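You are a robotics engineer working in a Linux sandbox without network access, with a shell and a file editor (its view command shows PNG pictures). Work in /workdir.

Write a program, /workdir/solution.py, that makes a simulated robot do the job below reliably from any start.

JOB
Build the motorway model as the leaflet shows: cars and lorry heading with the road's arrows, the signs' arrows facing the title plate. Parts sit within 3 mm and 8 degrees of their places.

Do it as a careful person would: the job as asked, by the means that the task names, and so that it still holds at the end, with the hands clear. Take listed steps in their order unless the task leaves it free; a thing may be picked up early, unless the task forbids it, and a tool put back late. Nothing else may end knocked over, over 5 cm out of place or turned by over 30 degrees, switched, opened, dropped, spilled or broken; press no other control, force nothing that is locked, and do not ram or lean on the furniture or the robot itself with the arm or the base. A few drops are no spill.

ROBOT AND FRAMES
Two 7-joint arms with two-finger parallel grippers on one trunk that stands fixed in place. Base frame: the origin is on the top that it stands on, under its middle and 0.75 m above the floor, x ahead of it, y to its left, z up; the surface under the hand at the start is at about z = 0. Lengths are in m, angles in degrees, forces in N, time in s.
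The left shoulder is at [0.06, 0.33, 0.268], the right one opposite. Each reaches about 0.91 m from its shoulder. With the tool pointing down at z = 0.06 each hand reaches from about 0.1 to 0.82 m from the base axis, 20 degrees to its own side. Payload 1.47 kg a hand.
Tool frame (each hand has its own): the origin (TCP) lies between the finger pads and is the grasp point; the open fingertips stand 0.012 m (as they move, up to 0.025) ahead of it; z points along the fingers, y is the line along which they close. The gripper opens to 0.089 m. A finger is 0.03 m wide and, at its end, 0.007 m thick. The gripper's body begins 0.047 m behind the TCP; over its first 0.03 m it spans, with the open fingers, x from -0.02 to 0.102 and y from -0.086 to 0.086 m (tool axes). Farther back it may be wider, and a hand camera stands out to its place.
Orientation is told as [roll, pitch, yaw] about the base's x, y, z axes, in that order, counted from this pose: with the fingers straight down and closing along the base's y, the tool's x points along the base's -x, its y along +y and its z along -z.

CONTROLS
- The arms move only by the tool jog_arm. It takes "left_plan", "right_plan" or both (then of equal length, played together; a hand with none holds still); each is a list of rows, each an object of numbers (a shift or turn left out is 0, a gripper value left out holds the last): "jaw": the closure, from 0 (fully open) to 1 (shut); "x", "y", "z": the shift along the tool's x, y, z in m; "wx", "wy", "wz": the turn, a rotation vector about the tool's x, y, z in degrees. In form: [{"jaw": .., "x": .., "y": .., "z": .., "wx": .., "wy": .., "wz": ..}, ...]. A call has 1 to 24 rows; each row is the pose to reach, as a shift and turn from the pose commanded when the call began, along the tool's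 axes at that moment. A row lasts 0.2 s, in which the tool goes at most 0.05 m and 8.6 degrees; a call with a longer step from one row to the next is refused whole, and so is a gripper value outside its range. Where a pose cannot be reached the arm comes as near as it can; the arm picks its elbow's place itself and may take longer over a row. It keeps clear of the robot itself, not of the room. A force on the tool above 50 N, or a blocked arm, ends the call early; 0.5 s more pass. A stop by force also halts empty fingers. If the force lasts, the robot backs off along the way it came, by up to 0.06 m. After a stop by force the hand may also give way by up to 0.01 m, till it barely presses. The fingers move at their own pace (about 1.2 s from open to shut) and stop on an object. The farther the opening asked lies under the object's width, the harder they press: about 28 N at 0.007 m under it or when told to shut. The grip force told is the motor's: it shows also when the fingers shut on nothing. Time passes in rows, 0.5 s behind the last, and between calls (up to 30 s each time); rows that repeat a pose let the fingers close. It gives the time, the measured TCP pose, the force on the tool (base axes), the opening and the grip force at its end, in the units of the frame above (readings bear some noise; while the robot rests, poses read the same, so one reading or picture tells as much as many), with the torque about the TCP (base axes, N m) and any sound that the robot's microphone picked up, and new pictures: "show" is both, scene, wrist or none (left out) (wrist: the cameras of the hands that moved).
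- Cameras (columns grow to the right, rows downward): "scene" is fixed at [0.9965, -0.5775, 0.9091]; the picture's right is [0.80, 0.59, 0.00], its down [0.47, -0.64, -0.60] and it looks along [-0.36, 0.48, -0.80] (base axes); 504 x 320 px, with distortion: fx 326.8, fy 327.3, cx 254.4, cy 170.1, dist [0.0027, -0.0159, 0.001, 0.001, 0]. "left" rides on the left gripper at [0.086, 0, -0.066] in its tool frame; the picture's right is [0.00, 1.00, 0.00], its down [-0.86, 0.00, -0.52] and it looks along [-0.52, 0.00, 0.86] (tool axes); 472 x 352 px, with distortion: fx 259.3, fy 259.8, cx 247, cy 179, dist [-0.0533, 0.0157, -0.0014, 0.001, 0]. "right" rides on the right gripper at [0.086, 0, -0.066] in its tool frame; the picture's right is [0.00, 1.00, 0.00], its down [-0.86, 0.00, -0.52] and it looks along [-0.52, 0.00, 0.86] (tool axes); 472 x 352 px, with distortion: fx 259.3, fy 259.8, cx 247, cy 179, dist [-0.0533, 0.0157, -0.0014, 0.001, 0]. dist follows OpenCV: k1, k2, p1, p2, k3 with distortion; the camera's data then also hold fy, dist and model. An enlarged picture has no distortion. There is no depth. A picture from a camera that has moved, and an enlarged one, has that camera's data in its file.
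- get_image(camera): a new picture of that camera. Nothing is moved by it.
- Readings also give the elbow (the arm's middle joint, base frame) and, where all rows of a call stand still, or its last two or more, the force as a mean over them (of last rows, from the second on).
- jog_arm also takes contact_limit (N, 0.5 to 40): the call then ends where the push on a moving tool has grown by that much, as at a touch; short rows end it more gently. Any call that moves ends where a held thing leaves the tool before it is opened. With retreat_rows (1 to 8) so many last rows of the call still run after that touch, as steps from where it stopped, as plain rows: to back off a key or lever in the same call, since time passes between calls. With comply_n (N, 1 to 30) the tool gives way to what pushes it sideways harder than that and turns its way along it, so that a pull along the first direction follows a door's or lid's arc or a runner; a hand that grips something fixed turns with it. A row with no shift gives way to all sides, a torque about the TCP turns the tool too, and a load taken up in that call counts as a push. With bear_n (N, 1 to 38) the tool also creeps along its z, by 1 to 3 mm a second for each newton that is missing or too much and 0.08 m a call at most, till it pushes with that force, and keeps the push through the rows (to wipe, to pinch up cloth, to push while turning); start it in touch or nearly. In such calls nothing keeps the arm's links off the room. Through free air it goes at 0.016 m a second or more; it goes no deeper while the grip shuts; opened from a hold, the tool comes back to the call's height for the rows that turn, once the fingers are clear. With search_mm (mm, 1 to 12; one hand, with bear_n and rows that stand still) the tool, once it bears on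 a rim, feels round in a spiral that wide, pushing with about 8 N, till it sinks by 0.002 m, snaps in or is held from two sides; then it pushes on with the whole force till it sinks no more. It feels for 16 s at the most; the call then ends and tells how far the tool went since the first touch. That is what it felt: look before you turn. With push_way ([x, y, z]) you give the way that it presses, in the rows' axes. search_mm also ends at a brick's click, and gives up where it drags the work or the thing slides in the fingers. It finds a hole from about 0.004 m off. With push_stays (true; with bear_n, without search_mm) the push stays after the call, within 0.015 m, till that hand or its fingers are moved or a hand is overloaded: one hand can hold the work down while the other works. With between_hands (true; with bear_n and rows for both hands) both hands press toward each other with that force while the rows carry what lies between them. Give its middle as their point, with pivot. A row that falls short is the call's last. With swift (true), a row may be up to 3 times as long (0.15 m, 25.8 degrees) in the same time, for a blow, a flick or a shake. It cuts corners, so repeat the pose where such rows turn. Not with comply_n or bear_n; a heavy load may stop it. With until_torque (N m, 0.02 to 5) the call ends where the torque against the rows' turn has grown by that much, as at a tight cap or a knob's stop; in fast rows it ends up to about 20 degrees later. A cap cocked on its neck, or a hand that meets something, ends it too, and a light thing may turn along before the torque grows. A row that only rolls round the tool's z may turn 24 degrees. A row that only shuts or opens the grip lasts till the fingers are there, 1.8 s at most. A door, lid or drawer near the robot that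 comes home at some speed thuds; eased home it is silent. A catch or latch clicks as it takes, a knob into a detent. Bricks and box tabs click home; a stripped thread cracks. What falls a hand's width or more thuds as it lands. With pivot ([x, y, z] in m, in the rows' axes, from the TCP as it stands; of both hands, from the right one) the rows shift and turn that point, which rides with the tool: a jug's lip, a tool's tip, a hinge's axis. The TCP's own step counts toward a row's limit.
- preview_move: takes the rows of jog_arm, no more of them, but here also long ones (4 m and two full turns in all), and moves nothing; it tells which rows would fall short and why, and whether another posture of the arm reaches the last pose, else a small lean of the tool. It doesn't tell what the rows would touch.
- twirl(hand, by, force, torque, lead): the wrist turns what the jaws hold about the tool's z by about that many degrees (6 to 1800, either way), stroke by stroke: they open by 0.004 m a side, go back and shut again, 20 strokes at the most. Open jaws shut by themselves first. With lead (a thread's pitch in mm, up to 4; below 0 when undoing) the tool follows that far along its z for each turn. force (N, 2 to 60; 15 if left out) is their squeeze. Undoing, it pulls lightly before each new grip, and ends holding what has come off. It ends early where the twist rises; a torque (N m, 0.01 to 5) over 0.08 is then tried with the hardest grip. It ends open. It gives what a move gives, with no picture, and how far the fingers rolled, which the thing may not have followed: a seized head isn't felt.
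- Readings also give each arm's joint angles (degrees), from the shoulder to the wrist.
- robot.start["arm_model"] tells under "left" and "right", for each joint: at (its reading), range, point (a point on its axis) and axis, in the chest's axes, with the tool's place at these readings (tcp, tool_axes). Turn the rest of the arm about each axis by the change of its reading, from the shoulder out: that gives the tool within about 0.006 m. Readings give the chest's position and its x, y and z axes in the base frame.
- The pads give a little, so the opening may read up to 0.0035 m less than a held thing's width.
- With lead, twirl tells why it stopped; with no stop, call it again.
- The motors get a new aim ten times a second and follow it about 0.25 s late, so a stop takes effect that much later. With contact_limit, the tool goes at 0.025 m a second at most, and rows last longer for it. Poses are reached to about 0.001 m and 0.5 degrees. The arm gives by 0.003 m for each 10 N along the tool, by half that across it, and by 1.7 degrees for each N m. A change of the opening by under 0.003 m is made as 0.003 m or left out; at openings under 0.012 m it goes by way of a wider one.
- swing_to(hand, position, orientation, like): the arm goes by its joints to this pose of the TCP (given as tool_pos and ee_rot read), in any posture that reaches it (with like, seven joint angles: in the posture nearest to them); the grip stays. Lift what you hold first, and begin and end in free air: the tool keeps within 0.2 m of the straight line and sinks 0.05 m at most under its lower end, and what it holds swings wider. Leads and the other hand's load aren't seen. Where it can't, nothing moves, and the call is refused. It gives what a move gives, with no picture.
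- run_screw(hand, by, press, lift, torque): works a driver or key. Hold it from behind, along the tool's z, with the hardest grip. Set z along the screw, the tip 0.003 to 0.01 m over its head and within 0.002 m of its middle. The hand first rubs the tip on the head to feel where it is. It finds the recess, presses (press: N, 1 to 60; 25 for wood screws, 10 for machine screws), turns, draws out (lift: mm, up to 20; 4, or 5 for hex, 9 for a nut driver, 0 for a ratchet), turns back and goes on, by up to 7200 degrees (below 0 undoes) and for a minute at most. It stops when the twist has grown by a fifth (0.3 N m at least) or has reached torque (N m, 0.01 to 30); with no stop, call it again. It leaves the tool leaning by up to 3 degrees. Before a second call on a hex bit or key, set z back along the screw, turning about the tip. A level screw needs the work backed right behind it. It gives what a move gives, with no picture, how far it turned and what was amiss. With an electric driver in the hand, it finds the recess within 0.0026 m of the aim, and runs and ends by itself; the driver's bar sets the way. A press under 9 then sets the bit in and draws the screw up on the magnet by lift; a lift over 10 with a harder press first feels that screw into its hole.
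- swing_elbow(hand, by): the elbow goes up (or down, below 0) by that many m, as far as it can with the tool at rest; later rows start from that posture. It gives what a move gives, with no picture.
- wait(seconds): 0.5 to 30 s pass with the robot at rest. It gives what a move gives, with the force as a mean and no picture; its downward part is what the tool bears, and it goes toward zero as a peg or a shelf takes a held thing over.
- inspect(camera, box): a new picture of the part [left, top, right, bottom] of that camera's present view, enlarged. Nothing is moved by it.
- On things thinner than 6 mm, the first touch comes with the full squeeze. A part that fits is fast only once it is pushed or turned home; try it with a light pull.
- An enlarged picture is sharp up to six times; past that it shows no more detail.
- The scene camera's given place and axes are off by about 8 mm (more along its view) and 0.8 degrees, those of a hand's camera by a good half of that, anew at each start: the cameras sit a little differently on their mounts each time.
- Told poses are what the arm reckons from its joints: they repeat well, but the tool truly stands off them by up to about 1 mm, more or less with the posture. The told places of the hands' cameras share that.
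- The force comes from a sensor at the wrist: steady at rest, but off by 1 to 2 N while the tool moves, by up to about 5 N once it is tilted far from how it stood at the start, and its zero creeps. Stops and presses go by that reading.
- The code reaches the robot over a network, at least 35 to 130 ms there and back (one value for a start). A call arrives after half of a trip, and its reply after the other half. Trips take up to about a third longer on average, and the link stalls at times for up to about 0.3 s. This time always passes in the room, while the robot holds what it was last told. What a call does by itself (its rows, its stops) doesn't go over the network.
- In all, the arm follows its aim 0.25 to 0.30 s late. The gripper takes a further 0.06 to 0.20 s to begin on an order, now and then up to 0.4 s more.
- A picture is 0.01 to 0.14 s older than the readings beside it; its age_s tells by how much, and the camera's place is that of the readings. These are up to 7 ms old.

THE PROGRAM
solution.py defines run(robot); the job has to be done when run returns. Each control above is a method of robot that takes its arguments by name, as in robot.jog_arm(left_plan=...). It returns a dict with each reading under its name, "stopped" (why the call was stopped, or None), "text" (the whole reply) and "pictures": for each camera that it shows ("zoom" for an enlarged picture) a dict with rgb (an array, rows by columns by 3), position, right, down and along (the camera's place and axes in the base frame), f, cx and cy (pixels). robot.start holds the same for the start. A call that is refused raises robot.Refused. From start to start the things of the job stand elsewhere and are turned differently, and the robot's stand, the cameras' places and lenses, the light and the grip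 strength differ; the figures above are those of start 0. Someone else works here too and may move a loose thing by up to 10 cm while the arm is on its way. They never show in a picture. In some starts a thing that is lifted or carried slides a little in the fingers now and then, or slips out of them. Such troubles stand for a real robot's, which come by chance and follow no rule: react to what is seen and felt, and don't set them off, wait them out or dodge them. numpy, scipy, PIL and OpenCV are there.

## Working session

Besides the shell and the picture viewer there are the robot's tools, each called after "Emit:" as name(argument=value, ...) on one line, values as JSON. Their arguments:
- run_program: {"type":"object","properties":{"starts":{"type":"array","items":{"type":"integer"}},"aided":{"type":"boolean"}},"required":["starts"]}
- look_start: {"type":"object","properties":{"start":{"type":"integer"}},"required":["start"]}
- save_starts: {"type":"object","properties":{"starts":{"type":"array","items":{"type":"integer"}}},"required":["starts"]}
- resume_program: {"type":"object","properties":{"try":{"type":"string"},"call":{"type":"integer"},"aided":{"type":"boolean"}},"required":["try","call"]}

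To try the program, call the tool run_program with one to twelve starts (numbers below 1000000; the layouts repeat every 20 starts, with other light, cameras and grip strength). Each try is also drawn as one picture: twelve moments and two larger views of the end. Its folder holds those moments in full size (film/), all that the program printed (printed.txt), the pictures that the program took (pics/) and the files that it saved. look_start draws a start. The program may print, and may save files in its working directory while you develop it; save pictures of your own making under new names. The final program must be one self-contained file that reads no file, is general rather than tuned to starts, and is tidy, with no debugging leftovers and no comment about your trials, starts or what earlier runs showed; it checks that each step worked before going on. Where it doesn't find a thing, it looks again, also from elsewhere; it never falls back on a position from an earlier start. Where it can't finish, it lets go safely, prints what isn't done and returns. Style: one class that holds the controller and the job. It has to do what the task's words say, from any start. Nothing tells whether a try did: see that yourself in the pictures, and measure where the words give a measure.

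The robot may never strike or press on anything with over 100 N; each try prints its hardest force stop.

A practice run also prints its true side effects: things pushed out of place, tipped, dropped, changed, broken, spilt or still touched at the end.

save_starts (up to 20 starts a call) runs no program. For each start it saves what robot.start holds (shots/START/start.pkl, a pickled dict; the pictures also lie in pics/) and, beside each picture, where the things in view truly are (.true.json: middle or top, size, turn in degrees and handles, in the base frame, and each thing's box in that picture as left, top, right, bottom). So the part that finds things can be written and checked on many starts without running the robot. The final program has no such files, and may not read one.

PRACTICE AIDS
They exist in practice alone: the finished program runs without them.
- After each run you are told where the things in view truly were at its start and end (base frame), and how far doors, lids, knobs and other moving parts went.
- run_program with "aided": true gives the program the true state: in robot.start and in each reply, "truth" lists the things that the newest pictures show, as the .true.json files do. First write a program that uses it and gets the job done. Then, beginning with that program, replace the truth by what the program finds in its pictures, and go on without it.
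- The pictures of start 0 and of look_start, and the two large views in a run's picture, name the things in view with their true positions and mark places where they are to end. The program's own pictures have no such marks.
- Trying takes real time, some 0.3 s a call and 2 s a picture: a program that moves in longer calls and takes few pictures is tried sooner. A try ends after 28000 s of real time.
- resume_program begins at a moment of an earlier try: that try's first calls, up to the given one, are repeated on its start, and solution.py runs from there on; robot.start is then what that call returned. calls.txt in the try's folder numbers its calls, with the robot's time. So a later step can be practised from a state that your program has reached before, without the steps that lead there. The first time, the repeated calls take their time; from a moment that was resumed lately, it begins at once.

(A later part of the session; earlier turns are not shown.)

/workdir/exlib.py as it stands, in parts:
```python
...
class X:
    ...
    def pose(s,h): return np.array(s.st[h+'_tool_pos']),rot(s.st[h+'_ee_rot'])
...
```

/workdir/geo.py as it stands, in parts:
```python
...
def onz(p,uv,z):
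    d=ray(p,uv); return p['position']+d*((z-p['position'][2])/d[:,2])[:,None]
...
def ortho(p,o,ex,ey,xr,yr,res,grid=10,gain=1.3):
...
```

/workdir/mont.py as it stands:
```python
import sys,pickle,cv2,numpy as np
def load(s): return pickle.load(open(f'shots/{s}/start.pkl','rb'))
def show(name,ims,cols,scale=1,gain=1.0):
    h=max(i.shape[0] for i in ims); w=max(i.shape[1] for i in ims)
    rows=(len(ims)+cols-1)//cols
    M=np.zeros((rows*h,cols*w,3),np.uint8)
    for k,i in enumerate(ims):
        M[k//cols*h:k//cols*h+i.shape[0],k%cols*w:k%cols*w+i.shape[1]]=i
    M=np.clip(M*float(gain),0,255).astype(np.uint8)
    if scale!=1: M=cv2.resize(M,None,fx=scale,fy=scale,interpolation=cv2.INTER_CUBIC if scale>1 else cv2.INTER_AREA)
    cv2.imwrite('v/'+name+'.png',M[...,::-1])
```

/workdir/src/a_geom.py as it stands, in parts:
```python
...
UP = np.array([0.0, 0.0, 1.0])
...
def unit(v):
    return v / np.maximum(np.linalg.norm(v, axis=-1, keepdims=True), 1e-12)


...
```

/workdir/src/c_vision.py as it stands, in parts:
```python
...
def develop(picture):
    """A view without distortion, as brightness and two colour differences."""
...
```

View /workdir/v/a.png

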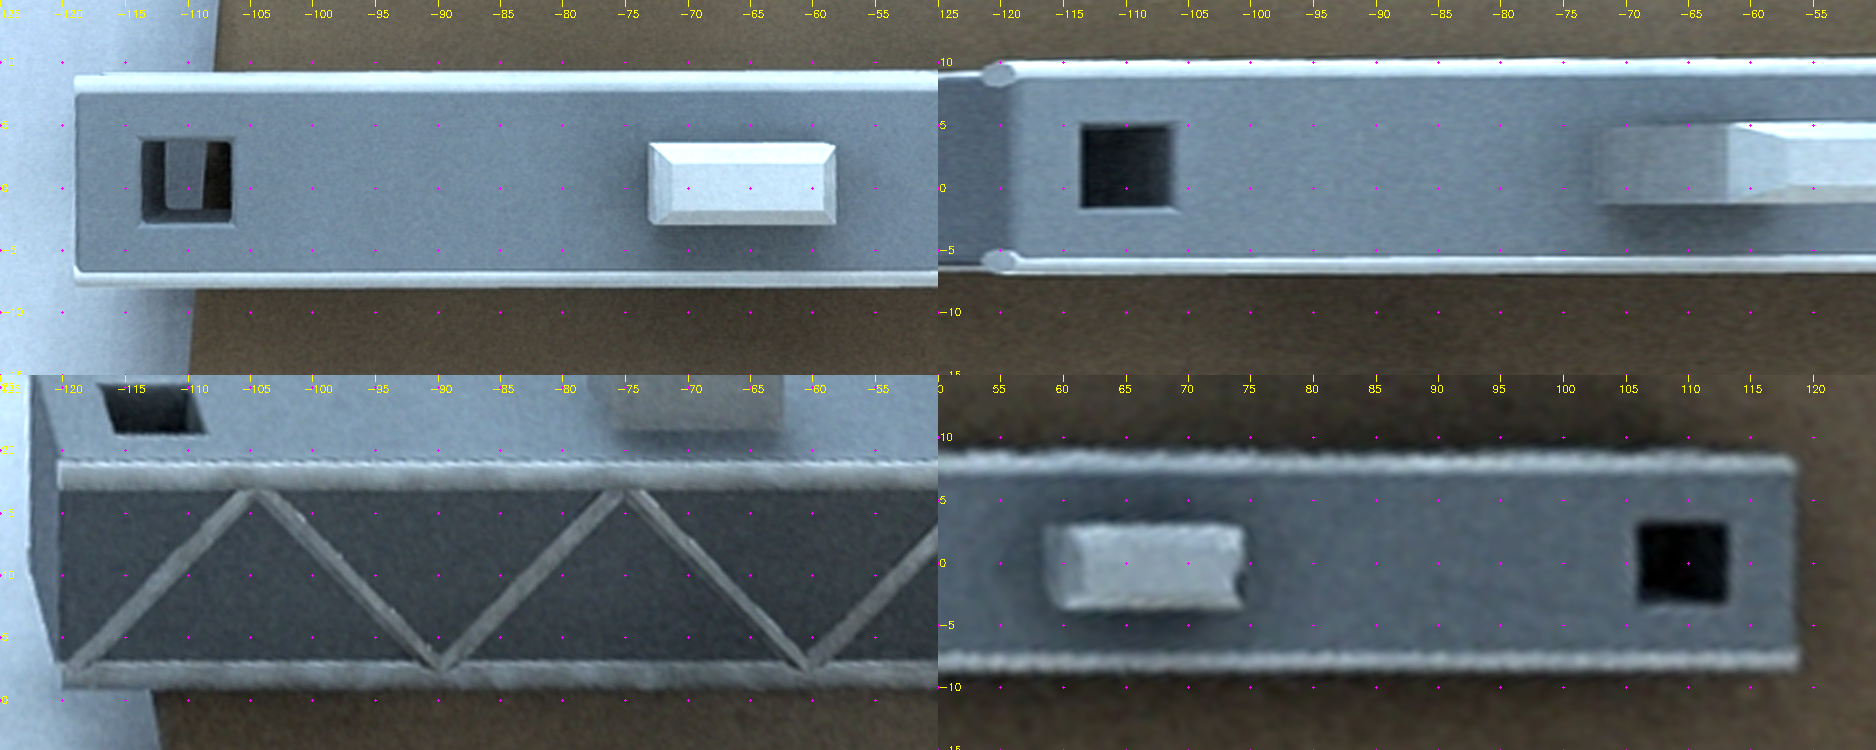

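View /workdir/v/b.png

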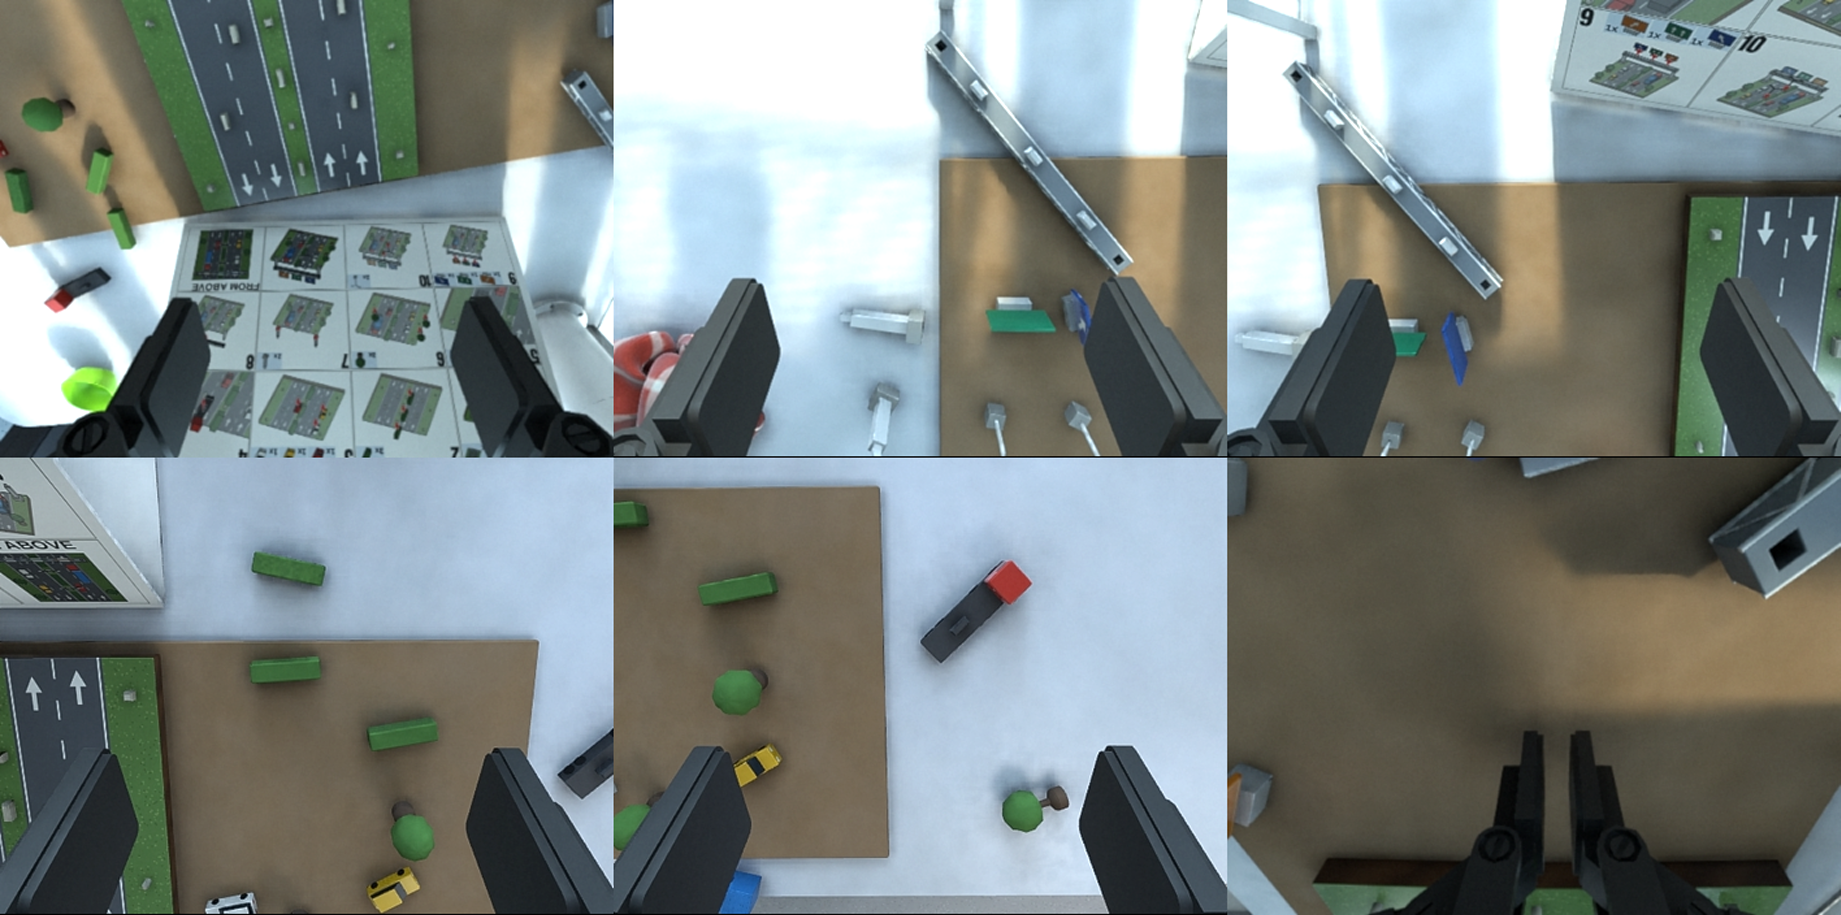

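```bash
cd /workdir
python3 - <<'E'
from dev import *
from mont import load
C=pickle.load(open('cal.pkl','rb'))[0,'right']
def cv(p,C):
    v=develop(p); v.pose=v.told@C; v.pic=dict(p,position=v.pose[:3,3],right=v.pose[:3,0],down=v.pose[:3,1],along=v.pose[:3,2]); return v
l=pickle.load(open('runs/004_start0/log.pkl','rb')); v=cv(l[0]['pic'],C); v2=cv(l[2]['pic'],C)
b=onz(v.pic,np.array([[186,137],[610,135]])/1.4,0.002); print(b)
ex=unit(b[0]-b[1]); ey=np.cross(UP,ex); o=b.mean(0)
ims=[]
for lean in (30,35):
    up=np.cos(np.radians(lean))*UP+np.sin(np.radians(lean))*ey
    ims.append(ortho(v.pic,o,ex,up,(-230,230),(-20,340),.5,20,1.5))
show('a',ims,2)
E
```

```text
[[ 0.329  0.136  0.002]
 [ 0.332 -0.282  0.002]]
```

View /workdir/v/a.png

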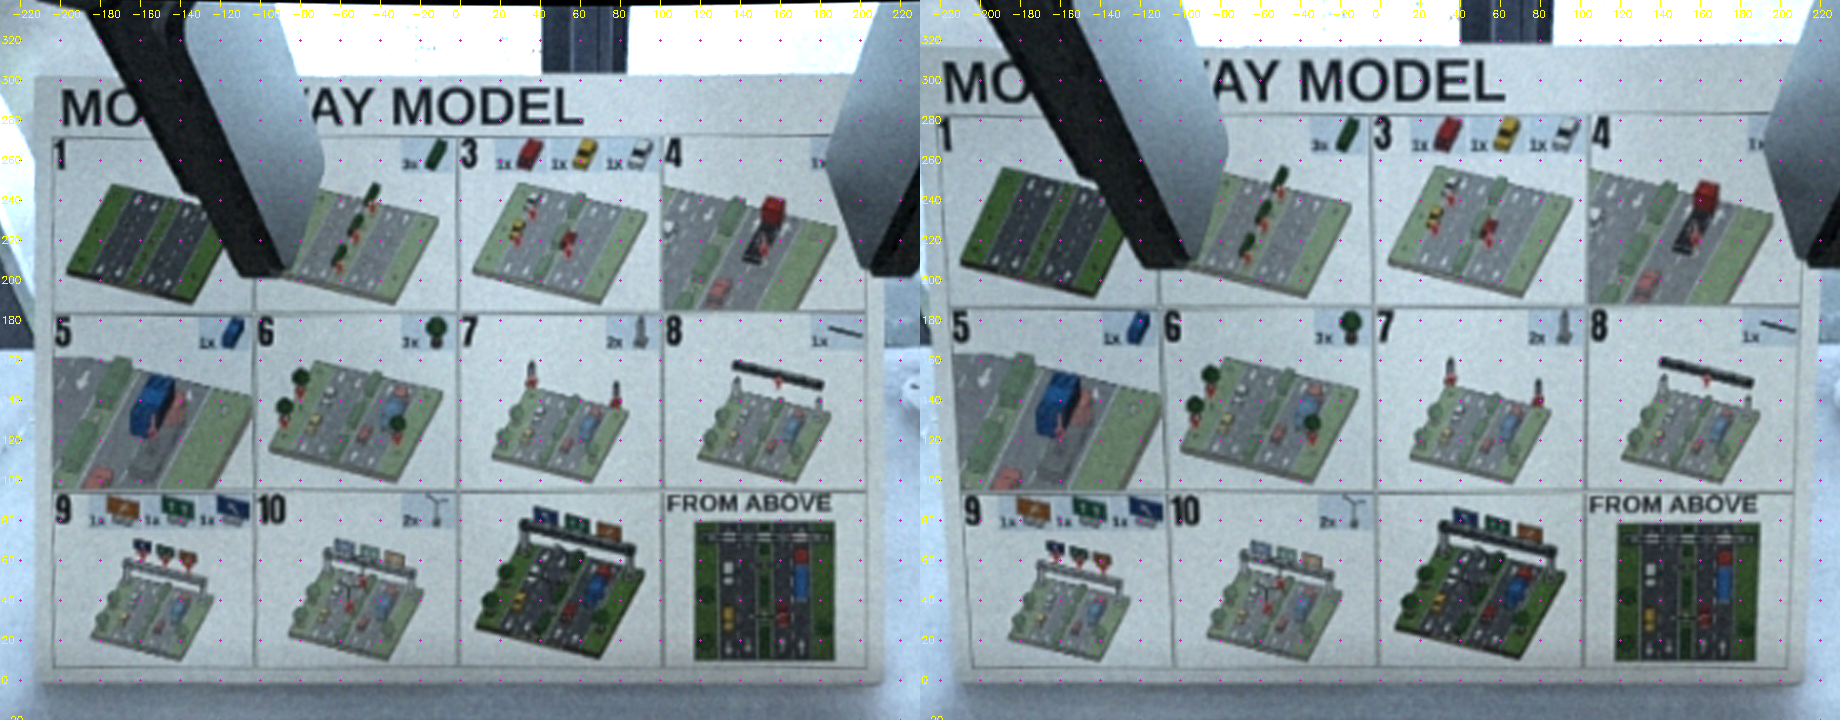

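```bash
cd /workdir; ls; wc -l src/*.py *.py
```

```text
basefit0.pkl
basefit1.pkl
basefit2.pkl
cal.pkl
dev.py
ex1.py
ex2.py
exlib.py
fake.py
fitbase.py
fitbase2.py
fitparts.py
geo.py
mont.py
parts.pkl
pics
runs
shots
solution.py
src
start0
v
  199 src/a_geom.py
  146 src/c_vision.py
   52 dev.py
   17 ex1.py
   52 ex2.py
   95 exlib.py
   22 fake.py
   27 fitbase.py
   44 fitbase2.py
   50 fitparts.py
   37 geo.py
   11 mont.py
  147 solution.py
  899 total
```

```bash
cd /workdir; cat src/a_geom.py; cat src/c_vision.py
```

```text
"""Builds the motorway model of the leaflet with two arms.

Every part has a model of convex solids. Parts are found by matching these models to the
pictures of the hand cameras; grips and paths are chosen by testing a model of the gripper
against them. Lengths are in metres, except in the tables of shapes, which are in millimetres.
"""
from itertools import product
from types import SimpleNamespace as Record

import cv2
import numpy as np
from scipy.spatial import ConvexHull, cKDTree
from scipy.spatial.transform import Rotation

MM = 1e-3
HANDS = ("left", "right")
RIDGE = 2  # marks a thin bright line, which is matched by its middle
UP = np.array([0.0, 0.0, 1.0])


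# ---------------------------------------------------------------- poses (4 x 4 matrices)

def unit(v):
    return v / np.maximum(np.linalg.norm(v, axis=-1, keepdims=True), 1e-12)


def frame(place=(0, 0, 0), axes=np.eye(3)):
    place, axes = np.asarray(place, float), np.asarray(axes, float)
    pose = np.zeros(np.broadcast_shapes(place.shape[:-1], axes.shape[:-2]) + (4, 4))
    pose[..., :3, :3], pose[..., :3, 3], pose[..., 3, 3] = axes, place, 1
    return pose


def shift(x=0.0, y=0.0, z=0.0):
    return frame((x, y, z))


def turn(axis, degrees):
    """Poses turned about x, y or z by one angle or many."""
    vector = np.multiply.outer(np.radians(degrees), np.eye(3)["xyz".index(axis)])
    return frame(axes=Rotation.from_rotvec(vector).as_matrix())


def inverse(pose):
    axes = np.swapaxes(pose[..., :3, :3], -1, -2)
    return frame(-(axes @ pose[..., :3, 3:])[..., 0], axes)


def carry(pose, points):
    return points @ np.swapaxes(pose[..., :3, :3], -1, -2) + pose[..., None, :3, 3]


def nudged(pose, step):
    """The pose shifted and turned along its own axes by (x, y, z, rotation vector)."""
    return pose @ frame(step[:3], Rotation.from_rotvec(step[3:]).as_matrix())


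def offset(start, end):
    """The step that nudges one pose into another."""
    between = inverse(start) @ end
    turned = Rotation.from_matrix(between[..., :3, :3]).as_rotvec()
    return np.concatenate([between[..., :3, 3], turned], -1)


def adjoint(pose):
    """Maps a step along the axes of a pose to the same step along its parent's axes."""
    axes = pose[:3, :3]
    return np.block([[axes, np.cross(pose[:3, 3], axes.T).T], [np.zeros((3, 3)), axes]])


def trust(millimetres, degrees):
    """Weights of a guess with these spreads along and about its three axes."""
    spread = np.r_[np.ones(3) * millimetres * MM, np.radians(np.ones(3) * degrees)]
    return np.diag(spread ** -2)


def heading(pose):
    return np.degrees(np.arctan2(pose[1, 0], pose[0, 0]))


# ---------------------------------------------------------------- shapes (millimetres)

def solid(colour, corners, rounding=0.0):
    """The hull of the corners, swollen by the rounding."""
    return Record(colour=colour, corners=np.array(corners, float) * MM, rounding=rounding * MM)


def block(colour, x, y, z, rounding=0.0):
    """A box; each extent is a range or a width about zero."""
    spans = [(-s / 2, s / 2) if np.isscalar(s) else s for s in (x, y, z)]
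    return solid(colour, list(product(*[(a + rounding, b - rounding) for a, b in spans])), rounding)


def lathe(colour, profile, sides=16, at=(0, 0)):
    angles = np.arange(sides) * 2 * np.pi / sides
    return solid(colour, [(at[0] + r * np.cos(a), at[1] + r * np.sin(a), z)
                          for r, z in profile for a in angles])


def rod(colour, start, end, radius):
    across = np.linalg.svd(np.subtract(end, start)[None])[2][1:] * 0.01
    return solid(colour, [np.add(p, s * a) for p in (start, end) for a in across for s in (1, -1)],
                 radius)


def peg(colour, x, y, z, width, length, height, chamfer=1.4, taper=2.5):
    levels = [(0, 0), (0, height - taper), (chamfer, height)]
    return solid(colour, [(x + i * (width / 2 - c), y + j * (length / 2 - c), z + h)
                          for c, h in levels for i in (1, -1) for j in (1, -1)])


def patch(colour, normal, level, corners, brighter=0):
    """A flat mark on the face with that normal ("+x", "-z", ...); it may be known to be
    brighter (1) or darker (-1) than what lies round it."""
    axis = "xyz".index(normal[1])
    return Record(colour=colour, brighter=brighter, normal=np.eye(3)[axis] * int(normal[0] + "1"),
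                  corners=np.insert(np.array(corners, float), axis, level, 1) * MM)


def oblong(u, v, width, height):
    return [(u + i * width / 2, v + j * height / 2) for i, j in ((-1, -1), (1, -1), (1, 1), (-1, 1))]


def disc(u, v, radius):
    return [(u + radius * np.cos(a), v + radius * np.sin(a)) for a in np.arange(10) * np.pi / 5]


def inside(planes, points, margin=0.0):
    return (points @ planes[:, :3].T + planes[:, 3]).max(-1) < margin


def hull_edges(body, hull):
    """The edges of a solid with the normals of the two faces that meet there."""
    for face, others in enumerate(hull.neighbors):
        for corner, other in enumerate(others):
            one, two = hull.equations[[face, other], :3]
            if face < other and one @ two < 0.9999:
                start, end = body.corners[np.delete(hull.simplices[face], corner)]
                sharp = one @ two < 0.85 and body.rounding < 1.1 * MM
                yield start, end, one, two, unit(one + two), body.rounding, sharp, 0


def patch_edges(mark):
    following = np.roll(mark.corners, -1, 0)
    sense = 1 if np.cross(mark.corners, following).sum(0) @ mark.normal >= 0 else -1
    for start, end in zip(mark.corners, following[:1] if len(following) == 2 else following):
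        out = sense * unit(np.cross(end - start, mark.normal))
        yield start, end, mark.normal, mark.normal, out, 0.0, True, mark.brighter


def skin(body, hull, spacing):
    """Evenly spread points on a solid, with their normals."""
    corners = body.corners[hull.simplices]
    sides = corners[:, 1:] - corners[:, :1]
    area = np.linalg.norm(np.cross(sides[:, 0], sides[:, 1]), axis=1) / 2
    weight = area + body.rounding * np.linalg.norm(sides, axis=2).max(1) / 2
    index = np.arange(max(int(weight.sum() / spacing ** 2), 4)) + 0.5
    face = np.searchsorted(np.cumsum(weight) / weight.sum(), index / len(index))
    mix = index[:, None] * [0.754878, 0.569840] % 1
    mix = np.where(mix.sum(1, keepdims=True) > 1, 1 - mix, mix)
    normals = hull.equations[face, :3]
    return corners[face, 0] + (mix[..., None] * sides[face]).sum(1) + body.rounding * normals, normals


def build(solids, marks=(), spacing=1.5):
    """Samples the edges and faces of a shape."""
    hulls = [ConvexHull(body.corners) for body in solids]
    planes = [np.unique(hull.equations.round(7), axis=0) - [0, 0, 0, body.rounding]
              for body, hull in zip(solids, hulls)]
    edges = [(k, *edge) for k, pair in enumerate(zip(solids, hulls)) for edge in hull_edges(*pair)]
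    edges += [(-1, *edge) for mark in marks for edge in patch_edges(mark)]
    owner, start, end, one, two, out, rounding, sharp, brighter = map(np.array, zip(*edges))
    counts = np.round(np.linalg.norm(end - start, axis=1) / (spacing * MM) + 0.1).astype(int)
    edge = np.repeat(np.arange(len(edges)), counts)
    part_way = np.concatenate([(np.arange(n) + 0.5) / max(n, 1) for n in counts])[:, None]
    points, normals, colours = [], [], []
    for k, (body, hull) in enumerate(zip(solids, hulls)):
        spots, facing = skin(body, hull, 1.7 * spacing * MM)
        bare = np.ones(len(spots), bool)
        for other in planes[:k] + planes[k + 1:]:
            bare &= ~inside(other, spots + 0.2 * MM * facing)
        paint = np.full(len(spots), body.colour, dtype="U8")
        for mark in (m for m in marks if len(m.corners) > 2):
            flat = np.abs(mark.normal) < 0.5
            border = (mark.corners[:, flat] / MM).astype(np.float32)
            near = (facing @ mark.normal > 0.9) & (np.abs((spots - mark.corners[0]) @ mark.normal) < MM)
            for i in np.flatnonzero(near):
                if cv2.pointPolygonTest(border, tuple(spots[i, flat] / MM), False) > 0:
                    paint[i] = mark.colour
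        points.append(spots[bare]), normals.append(facing[bare]), colours.append(paint[bare])
    corners = np.concatenate([body.corners + body.rounding * way for body in solids
                              for way in np.r_[np.eye(3), -np.eye(3)]])
    return Record(
        planes=planes, corners=corners[ConvexHull(corners).vertices],
        middle=(corners.min(0) + corners.max(0)) / 2, size=np.ptp(corners, axis=0),
        skin=np.concatenate(points), normals=np.concatenate(normals), paint=np.concatenate(colours),
        points=start[edge] + part_way * (end - start)[edge], along=unit(end - start)[edge],
        one=one[edge], two=two[edge], out=out[edge], rounding=rounding[edge], sharp=sharp[edge],
        brighter=brighter[edge], owner=owner[edge], edge=edge)


# ---------------------------------------------------------------- pictures

DARK = 25.0  # added to the brightness that contrasts are measured against


def project(view, points):
    """Pixels and depths of points given in the camera's axes."""
    depth = np.maximum(points[..., 2], 1e-3)
    return points[..., :2] / depth[..., None] * view.f + view.centre, depth


def in_picture(view, pixels, border=2):
    rows, columns = view.image.shape[:2]
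    return ((pixels[..., 0] > border) & (pixels[..., 0] < columns - 1 - border)
            & (pixels[..., 1] > border) & (pixels[..., 1] < rows - 1 - border))


def hidden(planes, points, eye, margin):
    """Whether a solid, swollen by the margin, stands between the points and the eye."""
    near = points @ planes[:, :3].T + planes[:, 3] - margin
    far = planes[:, :3] @ eye + planes[:, 3] - margin
    crossing = near / np.where(np.abs(near - far) < 1e-12, 1e-12, near - far)
    enters = np.where(near > 0, np.where(far > 0, 2, crossing), 0).max(1)
    return enters < np.where((near <= 0) & (far > 0), crossing, 1).min(1)


def unblocked(points, eye, blockers):
    """Which points no blocker, a shape with its pose in the points' axes, hides."""
    clear = np.ones(len(points), bool)
    for shape, pose in blockers:
        back = inverse(pose)
        spots, source = carry(back, points), carry(back, eye[None])[0]
        miss = np.linalg.norm(np.cross(shape.middle - source, unit(spots - source)), axis=1)
        near = np.flatnonzero(miss < np.linalg.norm(shape.size) / 2 + 2 * MM)
        for planes in shape.planes if len(near) else ():
            clear[near[hidden(planes, spots[near], source, shape.blur)]] = False
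    return clear


def outline(shape, pose, view, blockers=()):
    """The edge samples that the view shows, with pixels, normals and how a step moves them."""
    seen = inverse(view.pose) @ pose
    eye = inverse(seen)[:3, 3]
    sight = unit(eye - shape.points)
    one, two = (shape.one * sight).sum(1), (shape.two * sight).sum(1)
    rim = (one > 0) != (two > 0)
    index = np.flatnonzero(rim | shape.sharp & (np.minimum(one, two) > 0.15))
    across = unit(np.cross(shape.along[index], sight[index]))
    across *= np.where((across * shape.out[index]).sum(1) < 0, -1, 1)[:, None]
    bulge = np.where(rim[index, None], across, shape.out[index])
    points = shape.points[index] + shape.rounding[index, None] * bulge
    spots = carry(seen, points)
    pixels, depth = project(view, spots)
    keep = in_picture(view, pixels, 3) & (depth > 0.02)
    for k, planes in enumerate(shape.planes):
        rest = np.flatnonzero(keep & (shape.owner[index] != k))
        keep[rest[hidden(planes, points[rest], eye, -0.25 * MM)]] = False
    keep[keep] = unblocked(points[keep], eye, [(s, inverse(pose) @ p) for s, p in blockers])
    across, points, depth = across[keep], points[keep], depth[keep]
    tilt = (across @ seen[:3, :3].T)[:, :2]
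    gain = view.f / depth / np.linalg.norm(tilt, axis=1)
    return Record(index=index[keep], rim=rim[index[keep]], pixels=pixels[keep], normals=unit(tilt),
                  gain=gain, slope=np.c_[across, np.cross(points, across)] * gain[:, None])


def contrast(view, line, brighter, reach):
    """How sharply the picture changes across each edge sample, pixel by pixel along its normal."""
    steps = np.arange(-reach - 3, reach + 4)
    along = line.normals[:, ::-1] * [-1, 1]
    profile = 0
    for aside in (-1.5, 0, 1.5):
        spots = (line.pixels + aside * along)[:, None] + steps[:, None] * line.normals[:, None]
        profile = profile + cv2.remap(view.image, spots.astype(np.float32), None, cv2.INTER_LINEAR,
                                      borderMode=cv2.BORDER_REPLICATE)
    light = profile[..., 0]
    change = (profile[:, 2:-4] - profile[:, 4:-2]) / 2
    ridge = (light[:, 2:-4] + light[:, 3:-3] + light[:, 4:-2]) / 6 - (light[:, :-6] + light[:, 6:]) / 4
    kind = brighter[:, None]
    strength = np.select([kind == 0, kind == RIDGE], [np.linalg.norm(change, axis=2), ridge],
                         change[..., 0] * kind)
    return np.maximum(strength, 0) / (light.mean(1, keepdims=True) + 3 * DARK)


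def match(view, line, brighter, spread):
    """Each sample's distance to the likeliest edge within about the spread (pixels), and that
    edge's worth from 0 to 1."""
    reach = int(2.5 * spread) + 2
    strength = contrast(view, line, brighter, reach)
    before, here, after = strength[:, :-2], strength[:, 1:-1], strength[:, 2:]
    peak = (here >= before) & (here > after)
    place = np.arange(1 - reach, reach) + np.clip(
        0.5 * (after - before) / np.maximum(2 * here - before - after, 1e-6), -0.5, 0.5)
    worth = peak * here ** 2 / (here ** 2 + view.faint ** 2)
    rank = worth * (here + 1e-6) ** 0.3 * np.exp(-0.5 * (place / spread) ** 2)
    best = np.arange(len(rank)), rank.argmax(1)
    return place[best], worth[best]


def fit(shape, pose, views, guess, weights, spreads=(3, 2, 1, 0.5, 0.3)):
    """Moves a pose till the shape's edges lie on those in the views.

    A view comes with the things that block it. The guess holds the pose with its weights;
    the spreads (mm) tell how far off the edges are sought in each round."""
    result = Record(pose=pose, weights=np.zeros((6, 6)), support=0.0, count=0)
    for spread in spreads:
        slopes, gaps, worths, scales = [], [], [], []
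        for view, blockers in views:
            line = outline(shape, result.pose, view, blockers)
            if len(line.index):
                scale = max(spread * MM * np.median(line.gain), 0.9)
                gap, worth = match(view, line, shape.brighter[line.index], scale)
                slopes.append(line.slope), gaps.append(gap), worths.append(worth)
                scales.append(np.full(len(gap), scale))
        if not slopes:
            break
        slope, gap, worth, scale = map(np.concatenate, (slopes, gaps, worths, scales))
        pull, step = offset(result.pose, guess), np.zeros(6)
        for narrowing in (1.0, 0.8, 0.6, 0.6):
            weight = worth / (1 + ((gap - slope @ step) / (narrowing * scale)) ** 2) ** 2 / scale ** 2
            result.weights = slope.T @ (slope * weight[:, None]) / 2
            step = np.linalg.solve(result.weights + weights, slope.T @ (weight * gap) / 2 + weights @ pull)
        result.pose, result.count = nudged(result.pose, step), len(gap)
        result.support = np.mean(worth * np.exp(-0.5 * ((gap - slope @ step) / scale) ** 2))
    return result


def camera_pose(picture):
    axes = np.array([picture["right"], picture["down"], picture["along"]]).T
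    return frame(picture["position"], Rotation.from_matrix(axes).as_matrix())


def develop(picture):
    """A view without distortion, as brightness and two colour differences."""
    rgb, f, centre = picture["rgb"], picture["f"], np.array([picture["cx"], picture["cy"]])
    if "dist" in picture:
        lens = np.array([[f, 0, centre[0]], [0, picture["fy"], centre[1]], [0, 0, 1]])
        ideal = np.array([[f, 0, centre[0]], [0, f, centre[1]], [0, 0, 1]])
        rgb = cv2.undistort(rgb, lens, np.array(picture["dist"], float), None, ideal)
    smooth = cv2.GaussianBlur(rgb.astype(np.float32), (0, 0), 0.7)
    image = smooth @ np.float32([[0.3, 1, 0.5], [0.5, -1, 0.5], [0.2, 0, -1]])
    change = np.linalg.norm(image[:, 2:] - image[:, :-2], axis=2) / 2
    grain = np.median(change / (image[:, 1:-1, 0] + DARK))
    return Record(rgb=smooth, image=image, f=f, centre=centre, faint=max(2 * grain, 0.008),
                  told=camera_pose(picture), pose=camera_pose(picture))
```

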